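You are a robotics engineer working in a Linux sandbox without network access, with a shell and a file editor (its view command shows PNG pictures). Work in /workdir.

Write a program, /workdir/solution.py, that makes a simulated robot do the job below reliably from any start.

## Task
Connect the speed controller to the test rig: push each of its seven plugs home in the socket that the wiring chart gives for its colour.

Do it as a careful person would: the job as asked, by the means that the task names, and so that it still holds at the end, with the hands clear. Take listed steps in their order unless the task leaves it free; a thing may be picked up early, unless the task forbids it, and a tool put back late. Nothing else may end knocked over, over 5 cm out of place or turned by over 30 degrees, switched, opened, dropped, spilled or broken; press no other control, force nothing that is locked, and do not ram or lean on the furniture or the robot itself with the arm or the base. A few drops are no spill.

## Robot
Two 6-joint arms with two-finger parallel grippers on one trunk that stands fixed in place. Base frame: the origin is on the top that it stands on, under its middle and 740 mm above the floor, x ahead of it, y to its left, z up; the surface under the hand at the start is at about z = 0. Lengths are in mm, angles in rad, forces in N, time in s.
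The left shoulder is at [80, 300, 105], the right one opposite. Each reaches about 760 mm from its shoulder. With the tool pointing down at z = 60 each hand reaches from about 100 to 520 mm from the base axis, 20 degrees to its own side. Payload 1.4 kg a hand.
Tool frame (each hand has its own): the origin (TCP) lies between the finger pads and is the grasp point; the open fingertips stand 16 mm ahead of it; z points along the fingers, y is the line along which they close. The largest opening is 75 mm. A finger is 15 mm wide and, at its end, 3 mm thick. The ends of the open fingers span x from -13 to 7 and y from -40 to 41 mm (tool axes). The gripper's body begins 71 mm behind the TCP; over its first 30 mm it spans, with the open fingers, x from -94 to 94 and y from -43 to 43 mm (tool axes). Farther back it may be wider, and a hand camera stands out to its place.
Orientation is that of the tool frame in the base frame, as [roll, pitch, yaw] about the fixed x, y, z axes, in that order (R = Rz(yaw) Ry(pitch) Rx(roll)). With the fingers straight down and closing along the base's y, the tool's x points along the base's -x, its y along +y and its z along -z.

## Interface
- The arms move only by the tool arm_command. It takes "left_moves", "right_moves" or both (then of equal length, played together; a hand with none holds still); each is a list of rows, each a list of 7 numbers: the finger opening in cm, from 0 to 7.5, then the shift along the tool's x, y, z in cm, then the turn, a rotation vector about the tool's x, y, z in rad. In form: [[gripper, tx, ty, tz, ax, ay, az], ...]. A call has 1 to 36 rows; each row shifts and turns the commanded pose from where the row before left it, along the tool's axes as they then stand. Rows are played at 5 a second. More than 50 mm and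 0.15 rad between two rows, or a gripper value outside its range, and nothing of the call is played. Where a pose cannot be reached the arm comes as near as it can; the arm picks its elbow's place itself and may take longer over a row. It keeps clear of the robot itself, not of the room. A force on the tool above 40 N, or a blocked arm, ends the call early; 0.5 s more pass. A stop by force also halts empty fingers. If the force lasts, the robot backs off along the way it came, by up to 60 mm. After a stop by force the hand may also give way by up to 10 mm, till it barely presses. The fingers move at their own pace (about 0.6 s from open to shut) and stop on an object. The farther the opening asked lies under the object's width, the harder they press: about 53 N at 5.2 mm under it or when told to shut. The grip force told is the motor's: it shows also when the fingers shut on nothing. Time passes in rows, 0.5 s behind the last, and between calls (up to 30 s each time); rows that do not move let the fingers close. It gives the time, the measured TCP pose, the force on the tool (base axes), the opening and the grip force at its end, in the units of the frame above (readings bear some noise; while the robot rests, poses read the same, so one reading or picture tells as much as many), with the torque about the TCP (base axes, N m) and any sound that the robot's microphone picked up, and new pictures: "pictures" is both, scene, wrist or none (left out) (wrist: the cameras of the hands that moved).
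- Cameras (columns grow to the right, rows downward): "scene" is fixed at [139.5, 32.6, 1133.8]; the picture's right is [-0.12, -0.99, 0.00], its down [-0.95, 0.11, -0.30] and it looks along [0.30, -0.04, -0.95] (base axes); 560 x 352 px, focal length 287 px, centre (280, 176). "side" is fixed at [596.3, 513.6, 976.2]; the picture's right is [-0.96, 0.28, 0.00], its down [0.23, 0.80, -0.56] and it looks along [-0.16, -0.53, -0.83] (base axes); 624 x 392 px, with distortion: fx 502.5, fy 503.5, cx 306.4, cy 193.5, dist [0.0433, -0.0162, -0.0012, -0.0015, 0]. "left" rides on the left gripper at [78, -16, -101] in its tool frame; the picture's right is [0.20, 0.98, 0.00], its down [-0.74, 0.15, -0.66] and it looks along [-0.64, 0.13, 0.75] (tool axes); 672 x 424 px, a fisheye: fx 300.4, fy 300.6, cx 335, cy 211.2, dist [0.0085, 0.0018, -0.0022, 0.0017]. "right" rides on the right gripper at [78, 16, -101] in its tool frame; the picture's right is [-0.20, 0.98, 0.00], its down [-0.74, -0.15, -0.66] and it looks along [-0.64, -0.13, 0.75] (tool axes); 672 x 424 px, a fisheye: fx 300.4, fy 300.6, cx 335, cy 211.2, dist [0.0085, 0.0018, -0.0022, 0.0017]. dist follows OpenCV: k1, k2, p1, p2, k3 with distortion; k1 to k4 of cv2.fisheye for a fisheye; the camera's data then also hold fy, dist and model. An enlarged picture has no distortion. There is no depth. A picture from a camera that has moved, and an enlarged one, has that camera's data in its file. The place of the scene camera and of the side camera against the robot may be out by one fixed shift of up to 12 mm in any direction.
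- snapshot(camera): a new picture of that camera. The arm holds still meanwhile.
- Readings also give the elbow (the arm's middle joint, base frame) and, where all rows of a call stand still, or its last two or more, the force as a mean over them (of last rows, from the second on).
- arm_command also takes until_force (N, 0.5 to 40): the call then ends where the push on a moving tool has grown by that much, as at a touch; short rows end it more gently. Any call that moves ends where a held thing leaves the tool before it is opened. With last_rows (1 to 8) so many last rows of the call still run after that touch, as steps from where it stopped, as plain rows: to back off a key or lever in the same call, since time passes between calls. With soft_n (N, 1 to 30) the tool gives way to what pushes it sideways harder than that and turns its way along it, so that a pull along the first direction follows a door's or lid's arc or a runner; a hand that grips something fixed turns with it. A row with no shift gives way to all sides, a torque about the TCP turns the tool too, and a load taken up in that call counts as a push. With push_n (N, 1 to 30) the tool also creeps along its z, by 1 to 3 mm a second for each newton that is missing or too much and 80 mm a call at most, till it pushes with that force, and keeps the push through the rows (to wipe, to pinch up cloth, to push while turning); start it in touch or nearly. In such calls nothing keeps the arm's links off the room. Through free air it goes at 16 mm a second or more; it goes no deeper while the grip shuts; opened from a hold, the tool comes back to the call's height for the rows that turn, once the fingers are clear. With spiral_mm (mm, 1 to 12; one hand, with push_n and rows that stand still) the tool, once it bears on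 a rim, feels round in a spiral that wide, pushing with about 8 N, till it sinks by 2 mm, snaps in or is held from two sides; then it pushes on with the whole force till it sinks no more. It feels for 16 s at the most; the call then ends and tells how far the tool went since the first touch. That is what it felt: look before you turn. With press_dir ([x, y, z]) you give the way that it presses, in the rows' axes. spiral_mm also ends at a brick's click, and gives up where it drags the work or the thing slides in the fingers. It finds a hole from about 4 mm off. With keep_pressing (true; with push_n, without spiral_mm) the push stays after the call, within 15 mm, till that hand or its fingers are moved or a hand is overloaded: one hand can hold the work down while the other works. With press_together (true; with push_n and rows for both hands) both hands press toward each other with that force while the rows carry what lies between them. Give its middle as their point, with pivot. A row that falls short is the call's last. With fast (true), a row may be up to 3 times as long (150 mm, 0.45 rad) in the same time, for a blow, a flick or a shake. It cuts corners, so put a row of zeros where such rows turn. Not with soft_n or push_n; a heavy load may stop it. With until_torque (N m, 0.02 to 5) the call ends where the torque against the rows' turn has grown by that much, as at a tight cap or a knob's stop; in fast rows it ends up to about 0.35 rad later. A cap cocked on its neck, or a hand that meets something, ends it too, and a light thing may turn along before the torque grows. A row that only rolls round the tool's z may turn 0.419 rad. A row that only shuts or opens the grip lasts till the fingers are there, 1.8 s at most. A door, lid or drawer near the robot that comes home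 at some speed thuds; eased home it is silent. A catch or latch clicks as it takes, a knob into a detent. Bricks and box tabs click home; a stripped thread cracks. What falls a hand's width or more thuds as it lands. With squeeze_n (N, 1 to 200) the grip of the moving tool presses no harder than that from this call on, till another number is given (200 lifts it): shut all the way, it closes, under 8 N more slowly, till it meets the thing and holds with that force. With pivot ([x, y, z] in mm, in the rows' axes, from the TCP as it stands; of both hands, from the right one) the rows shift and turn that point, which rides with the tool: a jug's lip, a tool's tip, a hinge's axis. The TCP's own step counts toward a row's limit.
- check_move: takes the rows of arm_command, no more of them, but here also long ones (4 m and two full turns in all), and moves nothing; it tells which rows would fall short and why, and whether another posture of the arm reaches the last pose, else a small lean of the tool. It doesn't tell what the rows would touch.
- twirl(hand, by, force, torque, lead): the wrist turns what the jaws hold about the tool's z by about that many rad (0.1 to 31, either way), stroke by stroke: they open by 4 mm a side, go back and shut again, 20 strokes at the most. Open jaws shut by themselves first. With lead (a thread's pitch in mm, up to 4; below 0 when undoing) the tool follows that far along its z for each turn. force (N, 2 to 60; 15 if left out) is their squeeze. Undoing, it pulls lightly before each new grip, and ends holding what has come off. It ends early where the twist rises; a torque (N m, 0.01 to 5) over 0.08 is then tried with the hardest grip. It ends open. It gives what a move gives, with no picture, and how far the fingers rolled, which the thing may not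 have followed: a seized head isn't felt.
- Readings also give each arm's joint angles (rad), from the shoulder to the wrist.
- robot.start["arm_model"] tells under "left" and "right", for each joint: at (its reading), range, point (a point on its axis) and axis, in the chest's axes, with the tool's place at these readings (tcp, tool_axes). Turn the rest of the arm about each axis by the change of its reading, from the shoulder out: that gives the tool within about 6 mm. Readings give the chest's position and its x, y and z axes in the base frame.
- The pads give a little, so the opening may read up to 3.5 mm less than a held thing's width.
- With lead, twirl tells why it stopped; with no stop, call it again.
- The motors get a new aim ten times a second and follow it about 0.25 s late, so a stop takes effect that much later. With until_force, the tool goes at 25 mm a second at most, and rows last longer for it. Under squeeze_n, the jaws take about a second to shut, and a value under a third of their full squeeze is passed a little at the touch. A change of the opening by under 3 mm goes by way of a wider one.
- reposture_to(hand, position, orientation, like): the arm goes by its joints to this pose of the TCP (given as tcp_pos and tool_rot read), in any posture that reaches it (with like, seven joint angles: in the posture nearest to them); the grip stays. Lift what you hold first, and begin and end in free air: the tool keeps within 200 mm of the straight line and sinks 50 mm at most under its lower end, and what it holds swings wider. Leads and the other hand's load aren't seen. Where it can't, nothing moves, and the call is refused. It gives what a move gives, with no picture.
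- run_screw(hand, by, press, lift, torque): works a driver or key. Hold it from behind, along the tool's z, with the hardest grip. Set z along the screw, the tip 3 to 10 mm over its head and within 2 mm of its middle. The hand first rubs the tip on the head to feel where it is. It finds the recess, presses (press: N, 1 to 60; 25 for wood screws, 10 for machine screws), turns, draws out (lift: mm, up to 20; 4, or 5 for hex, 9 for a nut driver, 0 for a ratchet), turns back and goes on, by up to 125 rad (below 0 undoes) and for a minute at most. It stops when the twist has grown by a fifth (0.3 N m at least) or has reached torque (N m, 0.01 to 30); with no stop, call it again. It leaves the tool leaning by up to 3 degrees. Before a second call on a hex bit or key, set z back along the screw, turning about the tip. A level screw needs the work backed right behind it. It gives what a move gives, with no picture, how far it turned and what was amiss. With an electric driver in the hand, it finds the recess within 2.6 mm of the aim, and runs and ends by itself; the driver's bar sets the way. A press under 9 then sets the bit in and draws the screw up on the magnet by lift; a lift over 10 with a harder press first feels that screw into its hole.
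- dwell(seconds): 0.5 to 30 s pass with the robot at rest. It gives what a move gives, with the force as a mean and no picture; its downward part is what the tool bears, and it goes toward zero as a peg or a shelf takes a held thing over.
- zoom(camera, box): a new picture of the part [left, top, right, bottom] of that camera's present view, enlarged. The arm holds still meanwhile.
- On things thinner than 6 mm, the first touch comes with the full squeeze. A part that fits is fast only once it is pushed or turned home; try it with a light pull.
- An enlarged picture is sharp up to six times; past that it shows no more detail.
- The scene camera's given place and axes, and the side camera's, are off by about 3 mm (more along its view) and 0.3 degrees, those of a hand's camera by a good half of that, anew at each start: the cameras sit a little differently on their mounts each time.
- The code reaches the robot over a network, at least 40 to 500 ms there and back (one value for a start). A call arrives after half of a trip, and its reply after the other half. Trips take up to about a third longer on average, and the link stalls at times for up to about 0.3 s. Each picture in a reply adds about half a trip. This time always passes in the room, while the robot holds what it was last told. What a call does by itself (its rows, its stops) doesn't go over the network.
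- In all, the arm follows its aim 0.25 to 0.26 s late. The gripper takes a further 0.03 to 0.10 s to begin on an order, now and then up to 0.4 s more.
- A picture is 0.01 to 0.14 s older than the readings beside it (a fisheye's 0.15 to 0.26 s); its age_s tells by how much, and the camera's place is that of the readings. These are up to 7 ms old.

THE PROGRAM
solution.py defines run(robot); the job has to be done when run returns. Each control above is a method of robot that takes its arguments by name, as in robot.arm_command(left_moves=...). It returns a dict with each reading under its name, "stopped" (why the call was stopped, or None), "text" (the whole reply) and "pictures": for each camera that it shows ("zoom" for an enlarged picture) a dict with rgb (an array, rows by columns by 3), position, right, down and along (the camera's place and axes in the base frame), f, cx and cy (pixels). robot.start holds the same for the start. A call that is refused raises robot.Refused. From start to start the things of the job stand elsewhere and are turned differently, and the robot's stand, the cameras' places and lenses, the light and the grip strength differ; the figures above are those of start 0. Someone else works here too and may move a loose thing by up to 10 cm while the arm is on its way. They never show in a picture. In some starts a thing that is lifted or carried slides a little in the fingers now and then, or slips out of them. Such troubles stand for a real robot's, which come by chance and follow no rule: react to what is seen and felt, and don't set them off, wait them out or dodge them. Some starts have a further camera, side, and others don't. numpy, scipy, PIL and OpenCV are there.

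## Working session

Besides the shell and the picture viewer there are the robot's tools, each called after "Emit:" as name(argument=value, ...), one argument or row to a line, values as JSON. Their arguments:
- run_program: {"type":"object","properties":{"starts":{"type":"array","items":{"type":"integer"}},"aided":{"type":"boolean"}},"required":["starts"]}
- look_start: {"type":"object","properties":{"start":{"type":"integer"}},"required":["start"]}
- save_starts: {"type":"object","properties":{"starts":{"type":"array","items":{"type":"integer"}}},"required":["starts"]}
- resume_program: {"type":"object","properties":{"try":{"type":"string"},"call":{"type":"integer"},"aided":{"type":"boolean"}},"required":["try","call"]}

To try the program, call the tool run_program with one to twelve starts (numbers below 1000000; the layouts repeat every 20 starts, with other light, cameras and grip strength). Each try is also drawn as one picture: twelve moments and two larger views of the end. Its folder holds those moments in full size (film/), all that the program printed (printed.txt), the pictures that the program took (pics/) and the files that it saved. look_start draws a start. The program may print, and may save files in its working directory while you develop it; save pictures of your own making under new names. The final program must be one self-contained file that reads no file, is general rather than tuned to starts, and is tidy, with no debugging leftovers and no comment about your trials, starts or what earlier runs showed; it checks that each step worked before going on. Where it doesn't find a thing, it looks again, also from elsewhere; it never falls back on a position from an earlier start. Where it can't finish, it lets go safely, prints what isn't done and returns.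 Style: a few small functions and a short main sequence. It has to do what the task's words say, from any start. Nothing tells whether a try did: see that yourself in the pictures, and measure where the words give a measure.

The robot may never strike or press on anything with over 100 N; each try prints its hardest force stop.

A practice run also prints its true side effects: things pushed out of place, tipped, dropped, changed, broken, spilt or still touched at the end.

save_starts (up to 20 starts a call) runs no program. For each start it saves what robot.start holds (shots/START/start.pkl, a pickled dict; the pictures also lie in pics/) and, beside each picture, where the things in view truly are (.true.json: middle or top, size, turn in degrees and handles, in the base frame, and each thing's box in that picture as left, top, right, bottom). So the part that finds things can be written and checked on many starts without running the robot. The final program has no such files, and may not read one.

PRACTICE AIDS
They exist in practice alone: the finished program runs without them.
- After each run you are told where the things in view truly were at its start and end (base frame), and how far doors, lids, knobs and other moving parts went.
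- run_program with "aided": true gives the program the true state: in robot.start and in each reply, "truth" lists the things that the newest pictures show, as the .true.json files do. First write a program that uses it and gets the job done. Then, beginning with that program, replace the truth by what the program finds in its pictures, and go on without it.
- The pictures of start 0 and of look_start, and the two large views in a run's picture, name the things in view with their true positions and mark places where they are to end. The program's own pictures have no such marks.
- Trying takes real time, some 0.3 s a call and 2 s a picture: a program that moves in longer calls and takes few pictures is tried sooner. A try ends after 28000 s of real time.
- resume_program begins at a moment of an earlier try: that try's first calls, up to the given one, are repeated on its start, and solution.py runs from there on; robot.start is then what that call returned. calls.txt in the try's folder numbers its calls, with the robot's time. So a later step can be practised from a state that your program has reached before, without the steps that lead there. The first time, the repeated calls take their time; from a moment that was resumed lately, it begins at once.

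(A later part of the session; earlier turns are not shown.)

View /workdir/v/m1.png

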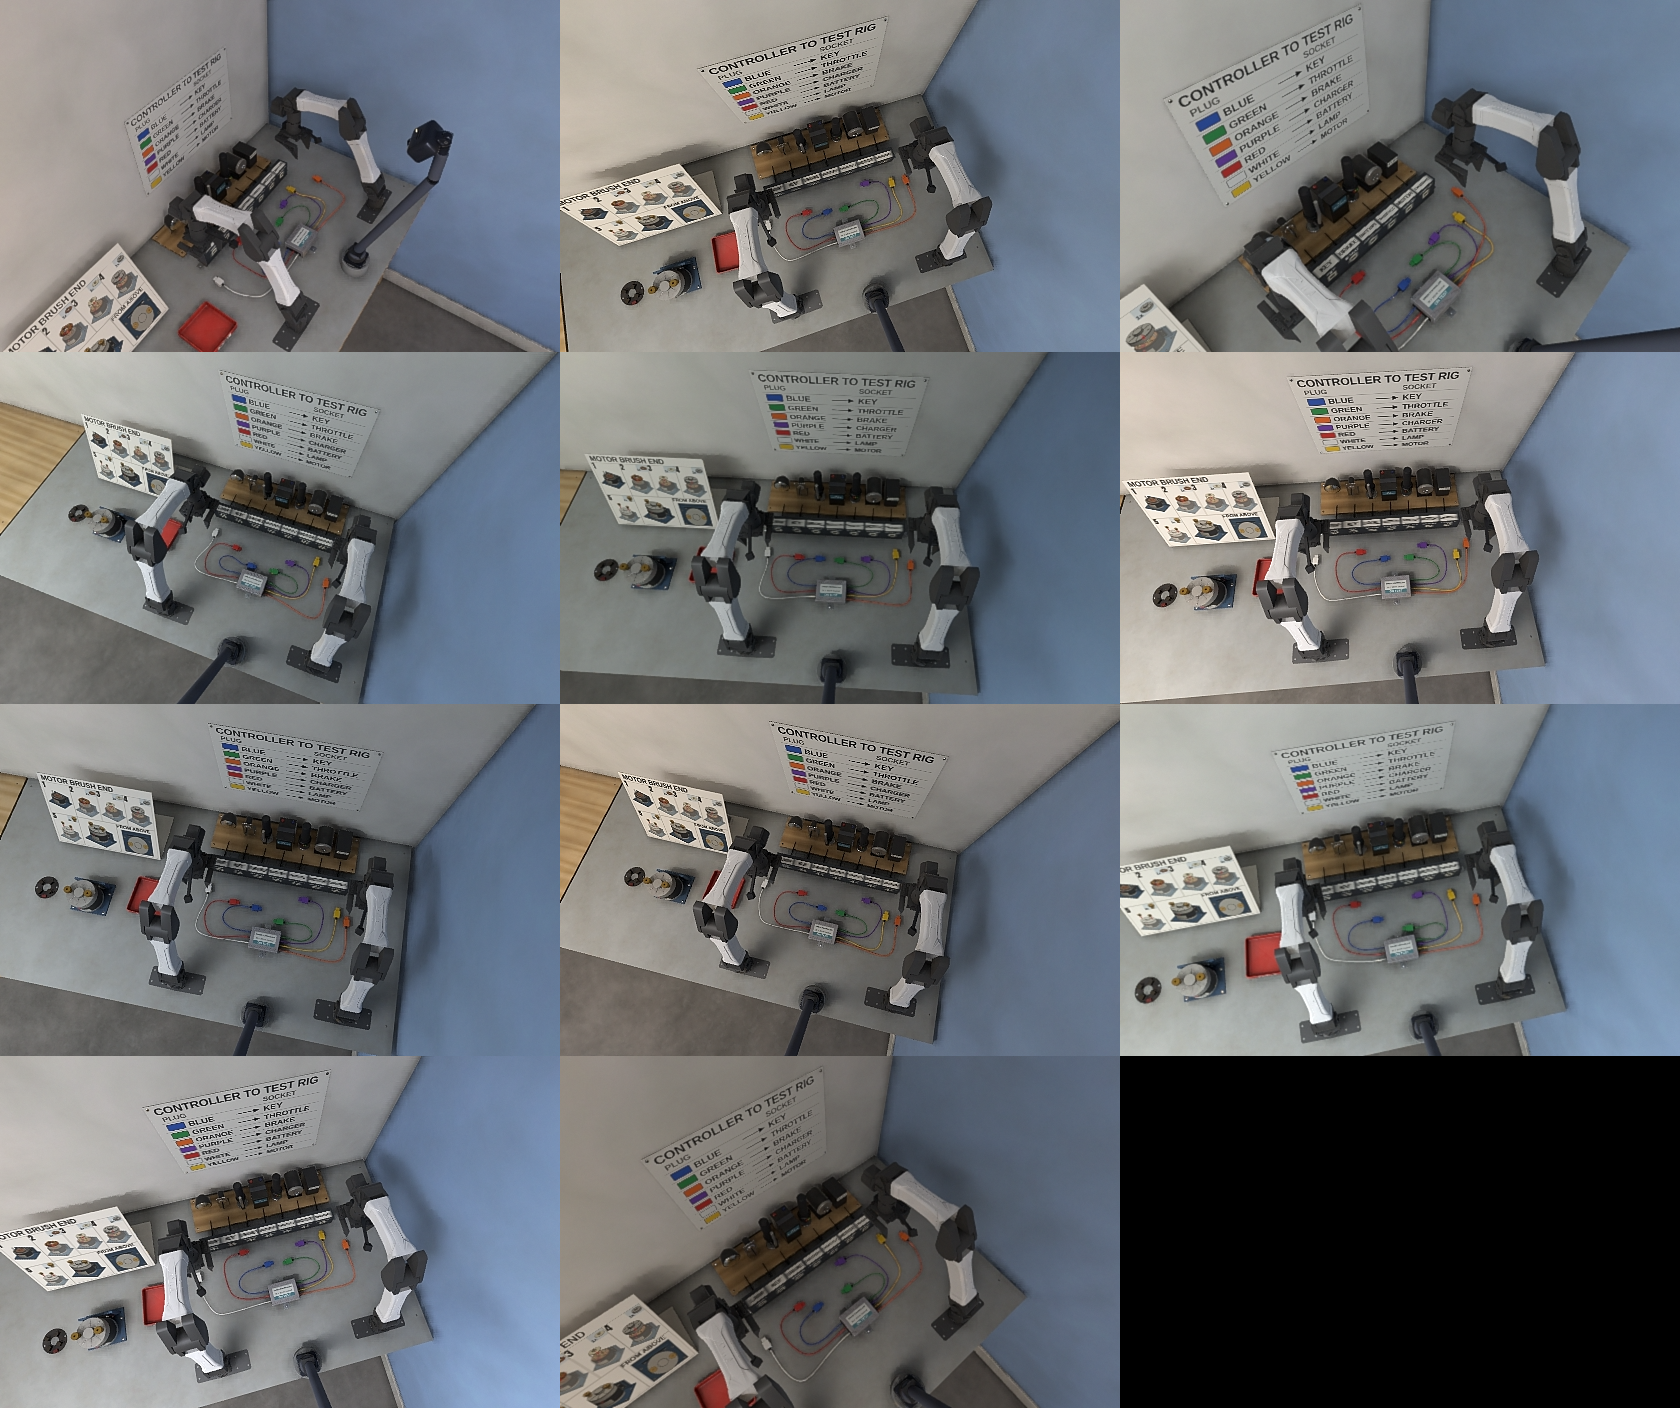

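```bash
cd /workdir; cat > solution.py <<'EOF'
import numpy as np
from scipy.spatial.transform import Rotation as Ro
def pose(r,h): return np.array(r[h+'_tcp_pos']), Ro.from_euler('xyz',r[h+'_tool_rot']).as_matrix()
def rows(p0,R0,p1,R1,g,step=30,astep=0.12):
    rv=Ro.from_matrix(R0.T@R1).as_rotvec()
    n=int(max(1,np.ceil(np.linalg.norm(p1-p0)/step),np.ceil(np.linalg.norm(rv)/astep)))
    out=[];R=R0
    for i in range(n):
        out.append([g,*(R.T@(p1-p0)/n/10),*(rv/n)]);R=R@Ro.from_rotvec(rv/n).as_matrix()
    return out
def run(robot):
    r=robot.start
    print(r.get('truth'))
    robot.zoom(camera='scene',box=[190,100,350,200])
    robot.zoom(camera='side',box=[230,130,400,240])
    robot.zoom(camera='left',box=[100,60,340,260])
    robot.zoom(camera='right',box=[370,10,500,130])
    h='right'
    p,R=pose(r,h)
    D=np.diag([-1.,1,-1])
    for tp,tR in [([380,-120,120],D),([400,-60,60],D),([400,-60,100],Ro.from_euler('y',-0.5).as_matrix()@D),([400,-60,100],Ro.from_euler('y',0.4).as_matrix()@D)]:
        tp=np.array(tp,float)
        r=robot.arm_command(right_moves=rows(p,R,tp,tR,4.0),pictures='wrist')
        print(tp,r['text']); print({k:v for k,v in r.items() if k not in('text','pictures')}.keys())
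        p,R=tp,tR
        robot.zoom(camera='right',box=[200,60,480,240])
        for k in range(2):
            r=robot.arm_command(right_moves=[[4.0,0,0,0,0,0,0]],pictures='none')
            print(r['time_s'],r['right_tcp_pos'],r['right_tool_rot'],r['right_ft_force'])
EOF
```

```text
(no output)
```

Emit:
run_program(
  starts=[0],
  aided=true,
)

```text
start 0: the program ran to its end; ended at 16 s after 20 calls; force stops 0; side effects: none; picture: runs/002_start0/film.png
truly, at the start (base frame, mm): green loom lead middle [304.0, -110.0, 4.0]; green loom plug middle [338.0, -46.0, 8.0], turned 3.0 degrees; purple loom lead middle [333.0, -127.0, 4.0]; purple loom plug middle [435.0, -69.0, 8.0], turned 1.0 degrees; yellow loom lead middle [260.0, -160.0, 4.0]; yellow loom plug middle [373.0, -212.0, 8.0], turned -86.0 degrees; orange loom lead middle [255.0, -187.0, 4.0]; orange loom plug middle [388.0, -254.0, 8.0], turned -92.0 degrees; blue loom lead middle [311.0, 144.0, 4.0]; blue loom plug middle [342.0, 63.0, 8.0], turned 180.0 degrees; red loom lead middle [298.0, 185.0, 4.0]; red loom plug middle [378.0, 117.0, 8.0], turned -178.0 degrees; white loom lead middle [272.0, 217.0, 4.0]; white loom plug middle [417.0, 267.0, 8.0], turned -87.0 degrees; scrap tray middle [335.0, 480.0, 13.0], turned -93.0 degrees; brass thumb nut middle [285.0, 662.0, 110.0], turned -90.0 degrees
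truly, at the end (base frame, mm): green loom lead middle [304.0, -110.0, 4.0]; green loom plug middle [338.0, -46.0, 8.0], turned 3.0 degrees; purple loom lead middle [333.0, -127.0, 4.0]; purple loom plug middle [435.0, -69.0, 8.0], turned 1.0 degrees; yellow loom lead middle [260.0, -160.0, 4.0]; yellow loom plug middle [373.0, -212.0, 8.0], turned -86.0 degrees; orange loom lead middle [255.0, -187.0, 4.0]; orange loom plug middle [388.0, -254.0, 8.0], turned -92.0 degrees; blue loom lead middle [311.0, 144.0, 4.0]; blue loom plug middle [342.0, 63.0, 8.0], turned 180.0 degrees; red loom lead middle [298.0, 185.0, 4.0]; red loom plug middle [378.0, 117.0, 8.0], turned -178.0 degrees; white loom lead middle [272.0, 217.0, 4.0]; white loom plug middle [417.0, 267.0, 8.0], turned -87.0 degrees; scrap tray middle [335.0, 480.0, 13.0], turned -93.0 degrees; brass thumb nut middle [285.0, 662.0, 110.0], turned -90.0 degrees
.14, 0.496, -3.14]
right_ft_force: [2.7, 2.8, 0.2]
right_ft_torque: [0.01, 0.07, -0.04]
right_finger_gap: 39.9
right_gripper_force: 0.0
right_joint angles: [0.675, 0.325, 0.0, 1.569, 0.85, 1.873, 0.613]
right_elbow: [138.3, -235.1, 353.3]
right joints allow a turn about the tool's z of: [1.396, -2.793]
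chest position: [-0.1, -0.1, 105.0]
chest axes: [[1.0, 0.0, 0.0], [0.0, 1.0, 0.0], [0.0, 0.0, 1.0]]
dict_keys(['stopped', 'time_s', 'left_tcp_pos', 'left_tool_rot', 'left_ft_force', 'left_ft_torque', 'left_finger_gap', 'left_gripper_force', 'left_joint angles', 'left_elbow', 'right_tcp_pos', 'right_tool_rot', 'right_ft_force', 'right_ft_torque', 'right_finger_gap', 'right_gripper_force', 'right_joint angles', 'right_elbow', "right joints allow a turn about the tool's z of", 'chest position', 'chest axes', 'truth'])
11.5 [399.9, -60.3, 98.8] [-3.14, 0.494, -3.14] [0.3, 1.1, 0.9]
12.3 [399.8, -60.3, 98.8] [-3.14, 0.494, -3.14] [0.5, 1.4, 1.0]
[400. -60. 100.] time_s: 14.1
left_tcp_pos: [398.9, 296.7, 117.3]
left_tool_rot: [-3.138, -0.017, -3.141]
left_ft_force: [0.4, 0.2, 0.0]
left_ft_torque: [-0.04, 0.0, 0.01]
left_finger_gap: 75.1
left_gripper_force: 0.0
left_joint angles: [0.007, 0.45, 0.0, 1.304, 1.403, 1.567, 0.005]
left_elbow: [196.2, 296.0, 344.5]
right_tcp_pos: [404.6, -57.0, 100.4]
right_tool_rot: [3.126, 0.015, -3.14]
right_ft_force: [-3.4, -1.2, -2.3]
right_ft_torque: [0.0, -0.05, -0.02]
right_finger_gap: 39.9
right_gripper_force: 0.0
right_joint angles: [0.557, 0.778, 0.0, 0.841, 1.501, 1.566, 0.557]
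right_elbow: [234.2, -189.4, 292.4]
right hand out of reach, approached as far as the arm can: row 5 (row 5: joint 4 at its end (1 is at the shoulder); short by 1.0 mm and 0.052 rad)
right joints allow a turn about the tool's z of: [1.396, -0.175]
chest position: [-0.1, -0.1, 105.0]
chest axes: [[1.0, 0.0, 0.0], [0.0, 1.0, 0.0], [0.0, 0.0, 1.0]]
dict_keys(['stopped', 'time_s', 'left_tcp_pos', 'left_tool_rot', 'left_ft_force', 'left_ft_torque', 'left_finger_gap', 'left_gripper_force', 'left_joint angles', 'left_elbow', 'right_tcp_pos', 'right_tool_rot', 'right_ft_force', 'right_ft_torque', 'right_finger_gap', 'right_gripper_force', 'right_joint angles', 'right_elbow', 'right hand out of reach, approached as far as the arm can', "right joints allow a turn about the tool's z of", 'chest position', 'chest axes', 'truth'])
15.3 [404.7, -57.1, 100.6] [3.126, 0.017, 3.141] [-1.1, -1.8, -0.3]
16.2 [404.8, -57.1, 100.6] [3.126, 0.017, 3.141] [-1.2, -0.3, -0.7]
```

```bash
cd /workdir; ls -R runs; cat runs/002_start0/calls.txt; grep -v '^left_' runs/002_start0/printed.txt | cut -c1-300 | head -70; cat runs/002_start0/pics/*zoom*.json | head -c 1500
```

```text
runs:
002_start0

runs/002_start0:
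calls.txt
film
film.png
pics
printed.txt
solution.py

runs/002_start0/film:
00_0s.png
01_0s.png
02_5s.png
03_5s.png
04_5s.png
05_10s.png
06_10s.png
07_16s.png
08_16s.png
09_16s.png
10_16s.png
11_16s.png

runs/002_start0/pics:
000_left.json
000_left.png
000_right.json
000_right.png
000_scene.json
000_scene.png
000_side.json
000_side.png
001_zoom.json
001_zoom.png
002_zoom.json
002_zoom.png
003_zoom.json
003_zoom.png
004_zoom.json
004_zoom.png
005_right.json
005_right.png
006_zoom.json
006_zoom.png
010_right.json
010_right.png
011_zoom.json
011_zoom.png
014_right.json
014_right.png
016_zoom.json
016_zoom.png
019_right.json
019_right.png
020_zoom.json
020_zoom.png
1 0.1 s zoom
2 0.4 s zoom
3 0.7 s zoom
4 0.9 s zoom
5 2.9 s arm_command
6 3.2 s zoom
7 4.2 s arm_command
8 5.1 s arm_command
9 6.4 s arm_command
10 6.7 s zoom
11 7.6 s arm_command
12 8.5 s arm_command
13 10.2 s arm_command
14 10.5 s zoom
15 11.5 s arm_command
16 12.3 s arm_command
17 14.1 s arm_command
18 14.3 s zoom
19 15.3 s arm_command
20 16.2 s arm_command
[{'name': 'green loom lead', 'centre': [304.0, -110.0, 4.0], 'corners': [[287.0, -151.0, 2.0], [328.0, -149.0, 2.0], [339.0, -73.0, 8.0], [284.0, -36.0, 14.0]], 'top_z': 15.0}, {'name': 'green loom plug', 'centre': [338.0, -46.0, 8.0], 'size': [21.0, 16.0, 38.0], 'yaw': 3.0, 'tilt': 90, 'foot_top_z'
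[ 380. -120.  120.] time_s: 2.9
right_tcp_pos: [379.8, -121.5, 121.6]
right_tool_rot: [3.136, 0.003, 3.141]
right_ft_force: [-3.3, -2.3, -1.9]
right_ft_torque: [0.01, -0.02, 0.03]
right_finger_gap: 39.9
right_gripper_force: 0.0
right_joint angles: [0.456, 0.529, 0.0, 1.168, 1.442, 1.567, 0.454]
right_elbow: [198.8, -230.8, 332.8]
right joints allow a turn about the tool's z of: [1.571, -2.618]
chest position: [-0.1, -0.1, 105.0]
chest axes: [[1.0, 0.0, 0.0], [0.0, 1.0, 0.0], [0.0, 0.0, 1.0]]
dict_keys(['stopped', 'time_s', 'left_tcp_pos', 'left_tool_rot', 'left_ft_force', 'left_ft_torque', 'left_finger_gap', 'left_gripper_force', 'left_joint angles', 'left_elbow', 'right_tcp_pos', 'right_tool_rot', 'right_ft_force', 'right_ft_torque', 'right_finger_gap', 'right_gripper_force', 'right_jo
4.2 [380.1, -121.6, 121.7] [3.136, 0.005, 3.141] [-1.2, -1.3, -0.3]
5.1 [380.1, -121.6, 121.8] [3.136, 0.005, 3.141] [-1.7, -0.2, -1.0]
[400. -60.  60.] time_s: 6.4
right_tcp_pos: [397.8, -62.5, 63.0]
right_tool_rot: [3.137, 0.0, 3.14]
right_ft_force: [-2.2, -0.7, -1.2]
right_ft_torque: [0.0, 0.04, 0.04]
right_finger_gap: 39.9
right_gripper_force: 0.0
right_joint angles: [0.555, 0.735, 0.0, 1.066, 1.337, 1.566, 0.555]
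right_elbow: [227.7, -197.5, 303.1]
right joints allow a turn about the tool's z of: [1.396, -2.618]
chest position: [-0.1, -0.1, 105.0]
chest axes: [[1.0, 0.0, 0.0], [0.0, 1.0, 0.0], [0.0, 0.0, 1.0]]
dict_keys(['stopped', 'time_s', 'left_tcp_pos', 'left_tool_rot', 'left_ft_force', 'left_ft_torque', 'left_finger_gap', 'left_gripper_force', 'left_joint angles', 'left_elbow', 'right_tcp_pos', 'right_tool_rot', 'right_ft_force', 'right_ft_torque', 'right_finger_gap', 'right_gripper_force', 'right_jo
7.6 [397.7, -62.5, 63.1] [3.137, 0.0, -3.141] [-2.0, -0.4, 0.1]
8.5 [397.7, -62.5, 63.1] [3.137, 0.0, -3.141] [0.0, -1.1, 0.2]
[400. -60. 100.] time_s: 10.2
right_tcp_pos: [400.2, -59.8, 99.1]
right_tool_rot: [-3.14, 0.496, -3.14]
right_ft_force: [2.7, 2.8, 0.2]
right_ft_torque: [0.01, 0.07, -0.04]
right_finger_gap: 39.9
right_gripper_force: 0.0
right_joint angles: [0.675, 0.325, 0.0, 1.569, 0.85, 1.873, 0.613]
right_elbow: [138.3, -235.1, 353.3]
right joints allow a turn about the tool's z of: [1.396, -2.793]
chest position: [-0.1, -0.1, 105.0]
chest axes: [[1.0, 0.0, 0.0], [0.0, 1.0, 0.0], [0.0, 0.0, 1.0]]
dict_keys(['stopped', 'time_s', 'left_tcp_pos', 'left_tool_rot', 'left_ft_force', 'left_ft_torque', 'left_finger_gap', 'left_gripper_force', 'left_joint angles', 'left_elbow', 'right_tcp_pos', 'right_tool_rot', 'right_ft_force', 'right_ft_torque', 'right_finger_gap', 'right_gripper_force', 'right_jo
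11.5 [399.9, -60.3, 98.8] [-3.14, 0.494, -3.14] [0.3, 1.1, 0.9]
12.3 [399.8, -60.3, 98.8] [-3.14, 0.494, -3.14] [0.5, 1.4, 1.0]
[400. -60. 100.] time_s: 14.1
right_tcp_pos: [404.6, -57.0, 100.4]
right_tool_rot: [3.126, 0.015, -3.14]
right_ft_force: [-3.4, -1.2, -2.3]
right_ft_torque: [0.0, -0.05, -0.02]
right_finger_gap: 39.9
right_gripper_force: 0.0
right_joint angles: [0.557, 0.778, 0.0, 0.841, 1.501, 1.566, 0.557]
right_elbow: [234.2, -189.4, 292.4]
right hand out of reach, approached as far as the arm can: row 5 (row 5: joint 4 at its end (1 is at the shoulder); short by 1.0 mm and 0.052 rad)
right joints allow a turn about the tool's z of: [1.396, -0.175]
chest position: [-0.1, -0.1, 105.0]
chest axes: [[1.0, 0.0, 0.0], [0.0, 1.0, 0.0], [0.0, 0.0, 1.0]]
dict_keys(['stopped', 'time_s', 'left_tcp_pos', 'left_tool_rot', 'left_ft_force', 'left_ft_torque', 'left_finger_gap', 'left_gripper_force', 'left_joint angles', 'left_elbow', 'right_tcp_pos', 'right_tool_rot', 'right_ft_force', 'right_ft_torque', 'right_finger_gap', 'right_gripper_force', 'right_jo
15.3 [404.7, -57.1, 100.6] [3.126, 0.017, 3.141] [-1.1, -1.8, -0.3]
16.2 [404.8, -57.1, 100.6] [3.126, 0.017, 3.141] [-1.2, -0.3, -0.7]
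{"position": [139.5, 32.6, 1133.8], "right": [-0.1191, -0.9929, 0.0], "down": [-0.946, 0.1135, -0.3036], "along": [0.3015, -0.0362, -0.9528], "f": 1003.4, "cx": 315.0, "cy": 267.0, "age_s": 0.065}{"position": [596.3, 513.6, 976.2], "right": [-0.96, 0.2799, 0.0], "down": [0.2326, 0.7977, -0.5563], "along": [-0.1557, -0.5341, -0.831], "f": 1779.1, "cx": 281.4, "cy": 223.9, "age_s": 0.104}{"position": [324.1, 281.4, 219.3], "right": [-0.2009, 0.9797, 0.0004], "down": [0.7507, 0.1536, 0.6426], "along": [0.6294, 0.1294, -0.7662], "f": 595.2, "cx": 660.9, "cy": 486.8, "age_s": 0.188}{"position": [323.7, -280.3, 222.9], "right": [0.203, 0.9792, -0.0004], "down": [0.7558, -0.1564, 0.6358], "along": [0.6226, -0.1293, -0.7718], "f": 1084.4, "cx": -128.5, "cy": 973.2, "age_s": 0.169}{"position": [301.7, -105.2, 222.6], "right": [0.2032, 0.9791, 0.0075], "down": [0.7361, -0.1579, 0.6582], "along": [0.6456, -0.1282, -0.7528], "f": 607.5, "cx": 321.7, "cy": 486.6, "age_s": 0.166}{"position": [320.2, -45.9, 164.2], "right": [0.2046, 0.9789, 0.0053], "down": [0.7398, -0.1583, 0.654], "along": [0.641, -0.1298, -0.7565], "f": 607.5, "cx": 321.7, "cy": 486.6, "age_s": 0.158}{"position": [283.5, -43.3, 150.9], "right": [0.179, 0.9792, 0.0961], "down": [0.3395, -0.1532, 0.9281], "along": [0.9234, -0.1334, -0.3599], "f": 607.5, "cx": 321.7, "cy": 486.6, "age_s": 0.16}{"position": [325.1, -41.8, 200.4], "right": [0.2036, 0.9788, 0.0199], "down": [0.7283, -0.165, 0.6651], "along": [0.6543, -0.1209, 
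```

```bash
cd /workdir; cat > mont.py <<'EOF'
import sys,cv2,numpy as np
def mont(files,out,cols=2,w=None,label=True):
    ims=[cv2.imread(f) if isinstance(f,str) else f for f in files]
    if w: ims=[cv2.resize(i,(w,int(i.shape[0]*w/i.shape[1])),interpolation=cv2.INTER_AREA if w<i.shape[1] else cv2.INTER_CUBIC) for i in ims]
    H=max(i.shape[0] for i in ims);W=max(i.shape[1] for i in ims)
    rows=(len(ims)+cols-1)//cols
    M=np.zeros((rows*H,cols*W,3),np.uint8)
    for k,i in enumerate(ims):
        M[k//cols*H:k//cols*H+i.shape[0],k%cols*W:k%cols*W+i.shape[1]]=i
        if label and isinstance(files[k],str): cv2.putText(M,files[k].split('/')[-1][:-4],(k%cols*W+4,k//cols*H+14),0,0.5,(0,255,255),1)
    cv2.imwrite(out,M)
if __name__=='__main__':
    mont(sys.argv[4:],sys.argv[1],int(sys.argv[2]),int(sys.argv[3]) or None)
EOF
P=runs/002_start0/pics; python3 mont.py v/a.png 2 0 $P/00[1-4]_zoom.png; python3 mont.py v/b.png 2 0 $P/005_right.png $P/006_zoom.png $P/010_right.png $P/011_zoom.png $P/014_right.png $P/016_zoom.png
```

```text
(no output)
```

View /workdir/v/a.png

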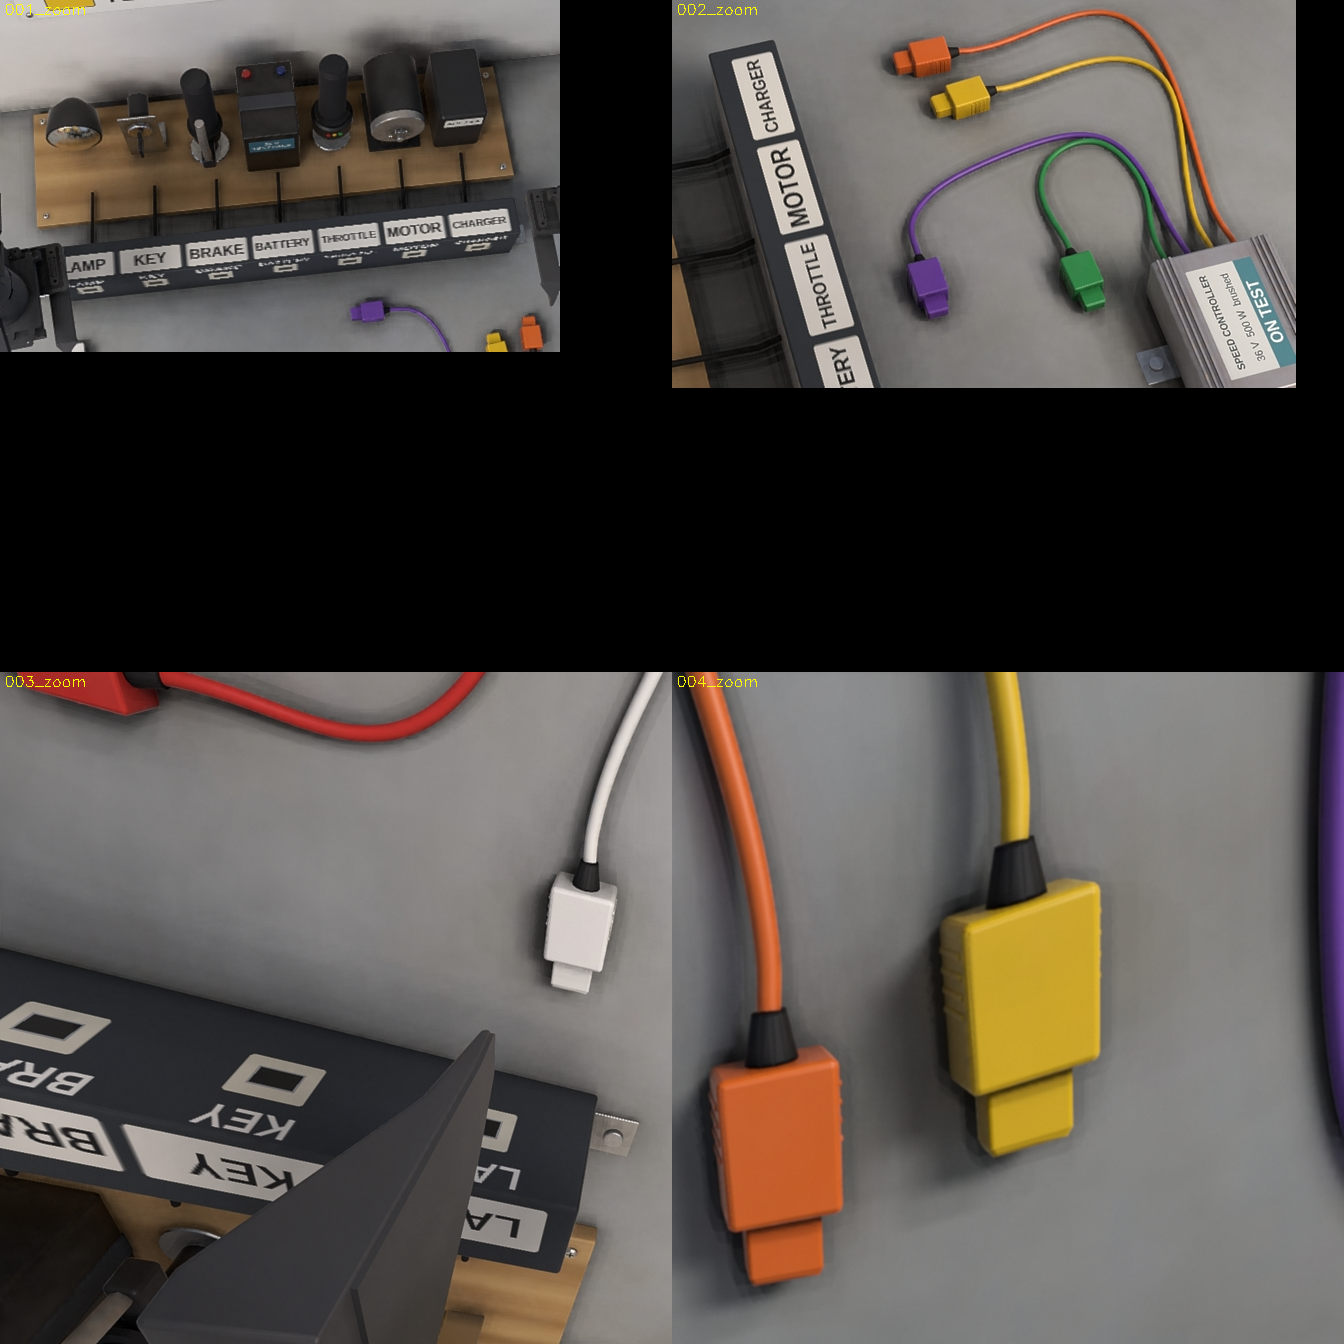

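View /workdir/v/b.png

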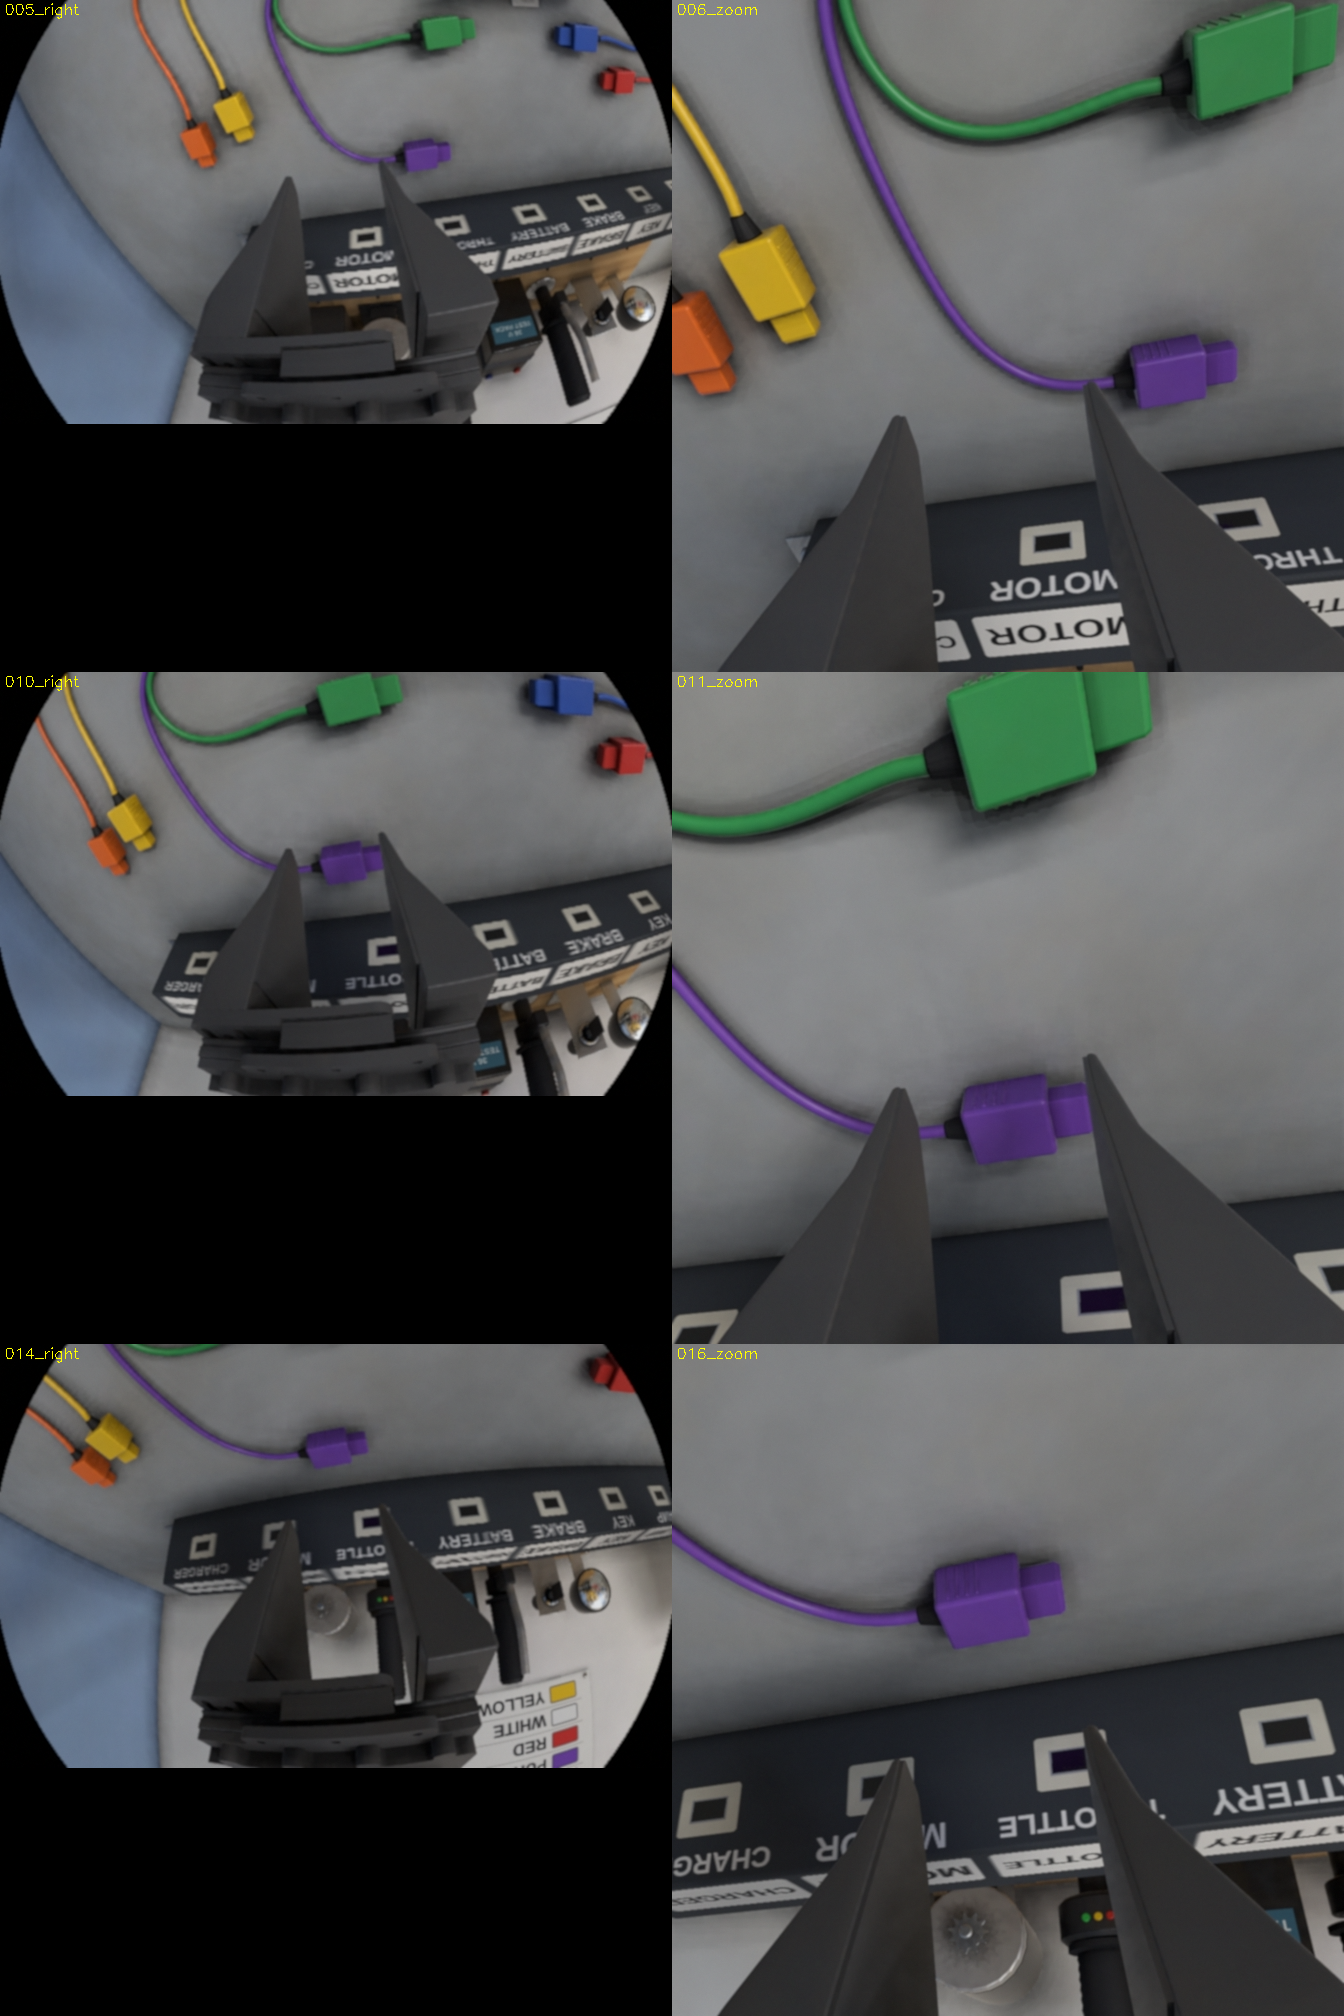

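```bash
cd /workdir; cat > kin.py <<'EOF'
import numpy as np,pickle
from scipy.spatial.transform import Rotation as Ro
from scipy.optimize import least_squares
def rot(v): return Ro.from_rotvec(v).as_matrix()
class Kin:
    def __init__(s,start,h):
        m=start['arm_model'][h]; k=[0,1,3,4,5,6]; s.k=k
        s.at=np.array(m['at'])[k]; s.rng=np.array(m['range'])[k]
        c=np.array(start['chest position'])
        s.pt=np.array(m['point'])[k]+c; s.ax=np.array(m['axis'])[k]; s.ax/=np.linalg.norm(s.ax,axis=1)[:,None]
        s.p=np.array(m['tcp'])+c; s.R=Ro.from_matrix(np.array(m['tool_axes']).T).as_matrix()
    def fk(s,q):
        R=np.eye(3);t=np.zeros(3);J=[]
        for a,p,d in zip(s.ax,s.pt,q-s.at):
            J.append((R@a,R@p+t))
            Q=rot(a*d); t=t+R@(p-Q@p); R=R@Q
        p=R@s.p+t
        return p,R@s.R,np.array([np.r_[np.cross(a,p-o),a] for a,o in J]).T
    def ik(s,p,R,q=None):
        q=s.at.copy() if q is None else q.copy()
        W=np.array([1,1,1,200,200,200.])
        for i in range(60):
            p0,R0,J=s.fk(q)
            e=W*np.r_[p-p0,Ro.from_matrix(R@R0.T).as_rotvec()]
            if np.linalg.norm(e)<1e-3:break
            A=W[:,None]*J
            d=np.linalg.solve(A.T@A+np.eye(6)*(1+np.linalg.norm(e)*5),A.T@e)
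            q=np.clip(q+d*min(1,.3/np.abs(d).max()),s.rng[:,0],s.rng[:,1])
        return q,np.linalg.norm(e)
D=np.diag([-1.,1,-1])
def tool(yaw,tilt): return rot([0,0,yaw])@rot([0,-tilt,0])@D
if __name__=='__main__':
    np.set_printoptions(precision=2,suppress=True)
    s=pickle.load(open('shots/0/start.pkl','rb'));K=Kin(s,'right')
    for q,p in [([0.456,0.529,1.168,1.442,1.567,0.454],[379.8,-121.5,121.6]),([0.555,0.735,1.066,1.337,1.566,0.555],[397.8,-62.5,63.0]),([0.675,0.325,1.569,0.85,1.873,0.613],[400.2,-59.8,99.1])]:
        print(K.fk(np.array(q))[0]-p)
    for tilt in (0,15,25,30,35,40):
        for x in (460,490,520):
            out=[]
            for y in (-190,-50,20,90,120,150,180):
                q,e=K.ik(np.array([x,y,42.]),tool(0,np.radians(tilt)))
                out.append('%5.0f'%e if e>1 else ' %.2f'%q[2])
            print(tilt,x,out)
    print('pickups')
    for tilt in (20,30,35):
      for x,y,yaw in [(257,11,90),(371,41,90),(453,-42,90),(453,-104,90),(296,-265,0),(447,-192,0),(386,-356,0),(400,0,-90),(400,-200,-90),(400,-200,180),(400,-200,-135),(400,-200,135)]:
        q,e=K.ik(np.array([x,y,14.]),tool(np.radians(yaw),np.radians(tilt)));print(tilt,x,y,yaw,q,round(e))
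EOF
python3 kin.py
```

```text
[-0.98 -0.03 -0.34]
[0.32 0.27 0.02]
[ 0.05 -0.41 -0.33]
0 460 [' 1.07', '   37', '   46', '   55', '   69', '   82', '   94']
0 490 [' 0.76', '   56', '   49', '   71', '   83', '   95', '  107']
0 520 ['   24', '   39', '   59', '   85', '   96', '  108', '  120']
15 460 [' 1.50', ' 1.08', ' 0.55', '   28', '   41', '   54', '   68']
15 490 [' 1.32', ' 0.82', '   13', '   40', '   52', '   65', '   80']
15 520 [' 1.09', '    3', '   29', '   55', '   67', '   79', '   92']
25 460 [' 1.74', ' 1.37', ' 1.02', '    9', '   24', '   38', '   52']
25 490 [' 1.59', ' 1.19', ' 0.76', '   21', '   34', '   48', '   61']
25 520 [' 1.42', ' 0.97', '    4', '   34', '   47', '   60', '   74']
30 460 [' 1.85', ' 1.49', ' 1.17', ' 0.54', '   14', '   29', '   43']
30 490 [' 1.71', ' 1.34', ' 0.97', '   11', '   25', '   39', '   53']
30 520 [' 1.55', ' 1.15', ' 0.69', '   23', '   36', '   50', '   64']
35 460 [' 1.96', ' 1.60', ' 1.30', ' 0.81', '    2', '   20', '   35']
35 490 [' 1.82', ' 1.46', ' 1.14', ' 0.46', '   16', '   30', '   45']
35 520 [' 1.68', ' 1.30', ' 0.93', '   13', '   26', '   40', '   54']
40 460 [' 2.06', ' 1.71', ' 1.42', ' 0.99', ' 0.68', '   11', '   26']
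40 490 [' 1.93', ' 1.58', ' 1.28', ' 0.78', '    5', '   21', '   36']
40 520 [' 1.80', ' 1.44', ' 1.11', ' 0.31', '   17', '   31', '   46']
pickups
20 257 11 90 [ 0.98  0.32  1.9   0.63  1.38 -0.56] 0
20 371 41 90 [ 0.81  0.68  1.35  0.86  1.33 -0.73] 0
20 453 -42 90 [ 0.55  0.75  1.23  0.98  1.28 -0.99] 0
20 453 -104 90 [ 0.43  0.63  1.41  0.94  1.25 -1.12] 0
20 296 -265 0 [ 0.16 -0.19  2.45  0.54  1.62  0.15] 0
20 447 -192 0 [0.28 0.42 1.76 0.63 1.67 0.27] 0
20 386 -356 0 [-0.18  0.17  2.1   0.53  1.51 -0.17] 0
20 400 0 -90 [0.74 0.91 0.93 1.54 1.82 2.06] 59
20 400 -200 -90 [0.33 0.43 1.73 1.1  1.9  1.92] 0
20 400 -200 180 [ 0.31  0.49  1.63  1.34  1.47 -2.06] 162
20 400 -200 -135 [0.29 0.5  1.63 1.32 1.73 2.06] 124
20 400 -200 135 [ 0.25  0.46  1.69  1.18  1.27 -2.06] 15
30 257 11 90 [ 0.93  0.21  2.08  0.42  1.27 -0.57] 0
30 371 41 90 [ 0.76  0.57  1.56  0.64  1.2  -0.74] 0
30 453 -42 90 [ 0.5   0.66  1.39  0.82  1.12 -1.01] 0
30 453 -104 90 [ 0.37  0.58  1.53  0.83  1.09 -1.15] 0
30 296 -265 0 [ 0.18 -0.35  2.6   0.37  1.66  0.16] 0
30 447 -192 0 [0.31 0.3  1.98 0.36 1.72 0.27] 0
30 386 -356 0 [-0.2   0.04  2.29  0.3   1.47 -0.17] 0
30 400 0 -90 [0.81 1.12 0.55 1.54 1.98 2.06] 102
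30 400 -200 -90 [0.4  0.51 1.64 1.22 2.05 2.03] 0
30 400 -200 180 [ 0.28  0.66  1.41  1.54  1.42 -2.06] 168
30 400 -200 -135 [0.32 0.65 1.42 1.54 1.8  2.06] 137
30 400 -200 135 [ 0.18  0.56  1.56  1.33  1.15 -2.06] 37
35 257 11 90 [ 0.91  0.17  2.16  0.31  1.21 -0.57] 0
35 371 41 90 [ 0.74  0.53  1.65  0.52  1.13 -0.74] 0
35 453 -42 90 [ 0.47  0.63  1.47  0.74  1.03 -1.02] 0
35 453 -104 90 [ 0.33  0.56  1.58  0.78  1.   -1.17] 0
35 296 -265 0 [ 0.2  -0.43  2.68  0.28  1.68  0.16] 0
35 447 -192 0 [0.32 0.25 2.08 0.23 1.75 0.26] 0
35 386 -356 0 [-0.21 -0.02  2.38  0.18  1.45 -0.17] 0
35 400 0 -90 [0.84 1.19 0.41 1.54 2.06 2.06] 131
35 400 -200 -90 [0.44 0.55 1.59 1.28 2.12 2.06] 6
35 400 -200 180 [ 0.25  0.75  1.29  1.54  1.36 -2.06] 173
35 400 -200 -135 [0.35 0.73 1.32 1.54 1.85 2.06] 140
35 400 -200 135 [ 0.15  0.62  1.49  1.42  1.09 -2.06] 49
```

```bash
cd /workdir; cat > solution.py <<'EOF'
import numpy as np,pickle
from scipy.spatial.transform import Rotation as Ro
def rot(v): return Ro.from_rotvec(v).as_matrix()
D=np.diag([-1.,1,-1])
def tool(yaw,tilt): return rot([0,0,np.radians(yaw)])@rot([0,-np.radians(tilt),0])@D
def pose(r,h): return np.array(r[h+'_tcp_pos']), Ro.from_euler('xyz',r[h+'_tool_rot']).as_matrix()
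def rows(p0,R0,p1,R1,g,step=30,astep=0.12):
    rv=Ro.from_matrix(R0.T@R1).as_rotvec()
    n=int(max(1,np.ceil(np.linalg.norm(p1-p0)/step),np.ceil(np.linalg.norm(rv)/astep)))
    out=[];R=R0
    for i in range(n):
        out.append([g,*(R.T@(p1-p0)/n/10),*(rv/n)]);R=R@Ro.from_rotvec(rv/n).as_matrix()
    return out
def proj(c,P):
    d=np.array(P)-c['position']; return np.array([c['cx']+c['f']*(d@c['right'])/(d@c['along']),c['cy']+c['f']*(d@c['down'])/(d@c['along'])])
LOG=[]
def run(robot):
    r=robot.start
    def zoom(cam,box,tag):
        z=robot.zoom(camera=cam,box=[int(b) for b in box]); LOG.append((tag,{k:v for k,v in z.items()})); 
    def zat(cam,P,w,tag):
        u=proj(r['pictures'][cam],P); zoom(cam,[u[0]-w,u[1]-w*.63,u[0]+w,u[1]+w*.63],tag)
    cmd={h:pose(r,h) for h in('left','right')}
    def go(h,p,R,g):
        p=np.array(p,float); o=robot.arm_command(**{h+'_moves':rows(*cmd[h],p,R,g)+[[g,0,0,0,0,0,0]]*2},pictures='wrist'); cmd[h]=(p,R); LOG.append(('mv',o)); return o
    zat('scene',[400,300,190],100,'grip')
    go('left',[300,380,100],tool(0,20),7.5)
    for y in(160,20,-120):
        zat('scene',[500,y,40],47,'rig'); zat('side',[500,y,40],52,'rigs')
    zat('scene',[410,-261,8],47,'plug'); zat('side',[410,-261,8],52,'plugs')
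    for p,t in [([420,-100,70],30),([440,-30,45],30),([400,-100,140],20)]:
        go('right',p,tool(0,t),7.5)
        zoom('right',[200,60,480,340],'w2')
        zoom('right',[280,130,400,250],'w5')
    go('right',[380,-200,70],tool(0,30),2.1)
    zoom('right',[200,60,480,340],'w2')
    zat('scene',[350,-200,120],70,'grip')
    zoom('right',[0,0,672,424],'all')
    pickle.dump(LOG,open('log.pkl','wb'))
EOF
```

```text
(no output)
```

Emit:
run_program(
  starts=[6],
  aided=true,
)

```text
start 6: the program crashed; ended at 0 s after 1 calls; force stops 0; side effects: none; picture: runs/003_start6/film.png
truly, at the start (base frame, mm): green loom lead middle [319.0, -137.0, 4.0]; green loom plug middle [346.0, -47.0, 8.0], turned -3.0 degrees; purple loom lead middle [344.0, -174.0, 4.0]; purple loom plug middle [443.0, -112.0, 8.0], turned 3.0 degrees; yellow loom lead middle [282.0, -207.0, 4.0]; yellow loom plug middle [410.0, -261.0, 8.0], turned -94.0 degrees; orange loom lead middle [258.0, -239.0, 4.0]; orange loom plug middle [391.0, -315.0, 8.0], turned -94.0 degrees; blue loom lead middle [312.0, 98.0, 4.0]; blue loom plug middle [351.0, 23.0, 8.0], turned -180.0 degrees; red loom lead middle [336.0, 132.0, 4.0]; red loom plug middle [453.0, 75.0, 8.0], turned -174.0 degrees; white loom lead middle [262.0, 178.0, 4.0]; white loom plug middle [398.0, 263.0, 8.0], turned -85.0 degrees; scrap tray middle [335.0, 430.0, 13.0], turned -93.0 degrees; motor end cover middle [285.0, 650.0, 92.0], turned -90.0 degrees
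truly, at the end (base frame, mm): green loom lead middle [319.0, -137.0, 4.0]; green loom plug middle [346.0, -47.0, 8.0], turned -3.0 degrees; purple loom lead middle [344.0, -174.0, 4.0]; purple loom plug middle [443.0, -112.0, 8.0], turned 3.0 degrees; yellow loom lead middle [282.0, -207.0, 4.0]; yellow loom plug middle [410.0, -261.0, 8.0], turned -94.0 degrees; orange loom lead middle [258.0, -239.0, 4.0]; orange loom plug middle [391.0, -315.0, 8.0], turned -94.0 degrees; blue loom lead middle [312.0, 98.0, 4.0]; blue loom plug middle [351.0, 23.0, 8.0], turned -180.0 degrees; red loom lead middle [336.0, 132.0, 4.0]; red loom plug middle [453.0, 75.0, 8.0], turned -174.0 degrees; white loom lead middle [262.0, 178.0, 4.0]; white loom plug middle [398.0, 263.0, 8.0], turned -85.0 degrees; scrap tray middle [335.0, 430.0, 13.0], turned -93.0 degrees; motor end cover middle [285.0, 650.0, 92.0], turned -90.0 degrees
Traceback (most recent call last):
  File "solution.py", line 26, in run
    zat('scene',[400,300,190],100,'grip')
    ~~~^^^^^^^^^^^^^^^^^^^^^^^^^^^^^^^^^^
  File "solution.py", line 22, in zat
    u=proj(r['pictures'][cam],P); zoom(cam,[u[0]-w,u[1]-w*.63,u[0]+w,u[1]+w*.63],tag)
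                                  ~~~~^^^^^^^^^^^^^^^^^^^^^^^^^^^^^^^^^^^^^^^^^^^^^^^
  File "solution.py", line 20, in zoom
    z=robot.zoom(camera=cam,box=[int(b) for b in box]); LOG.append((tag,{k:v for k,v in z.items()}));
Refused: 399 is not a number from 0 to 352
```

```bash
cd /workdir; ls runs/*6/ runs/*6/pics | grep -v json | tr '\n' ' '; P=runs/003_start6/pics; python3 mont.py v/a.png 3 0 $(ls $P/*zoom.png | head -9)
```

```text
runs/003_start6/: film film.png pics printed.txt solution.py  runs/003_start6/pics: 000_left.png 000_right.png 000_scene.png 000_side.png ls: cannot access 'runs/003_start6/pics/*zoom.png': No such file or directory
Traceback (most recent call last):
  File "/workdir/mont.py", line 13, in <module>
    mont(sys.argv[4:],sys.argv[1],int(sys.argv[2]),int(sys.argv[3]) or None)
    ~~~~^^^^^^^^^^^^^^^^^^^^^^^^^^^^^^^^^^^^^^^^^^^^^^^^^^^^^^^^^^^^^^^^^^^^
  File "/workdir/mont.py", line 5, in mont
    H=max(i.shape[0] for i in ims);W=max(i.shape[1] for i in ims)
ValueError: max() iterable argument is empty
```

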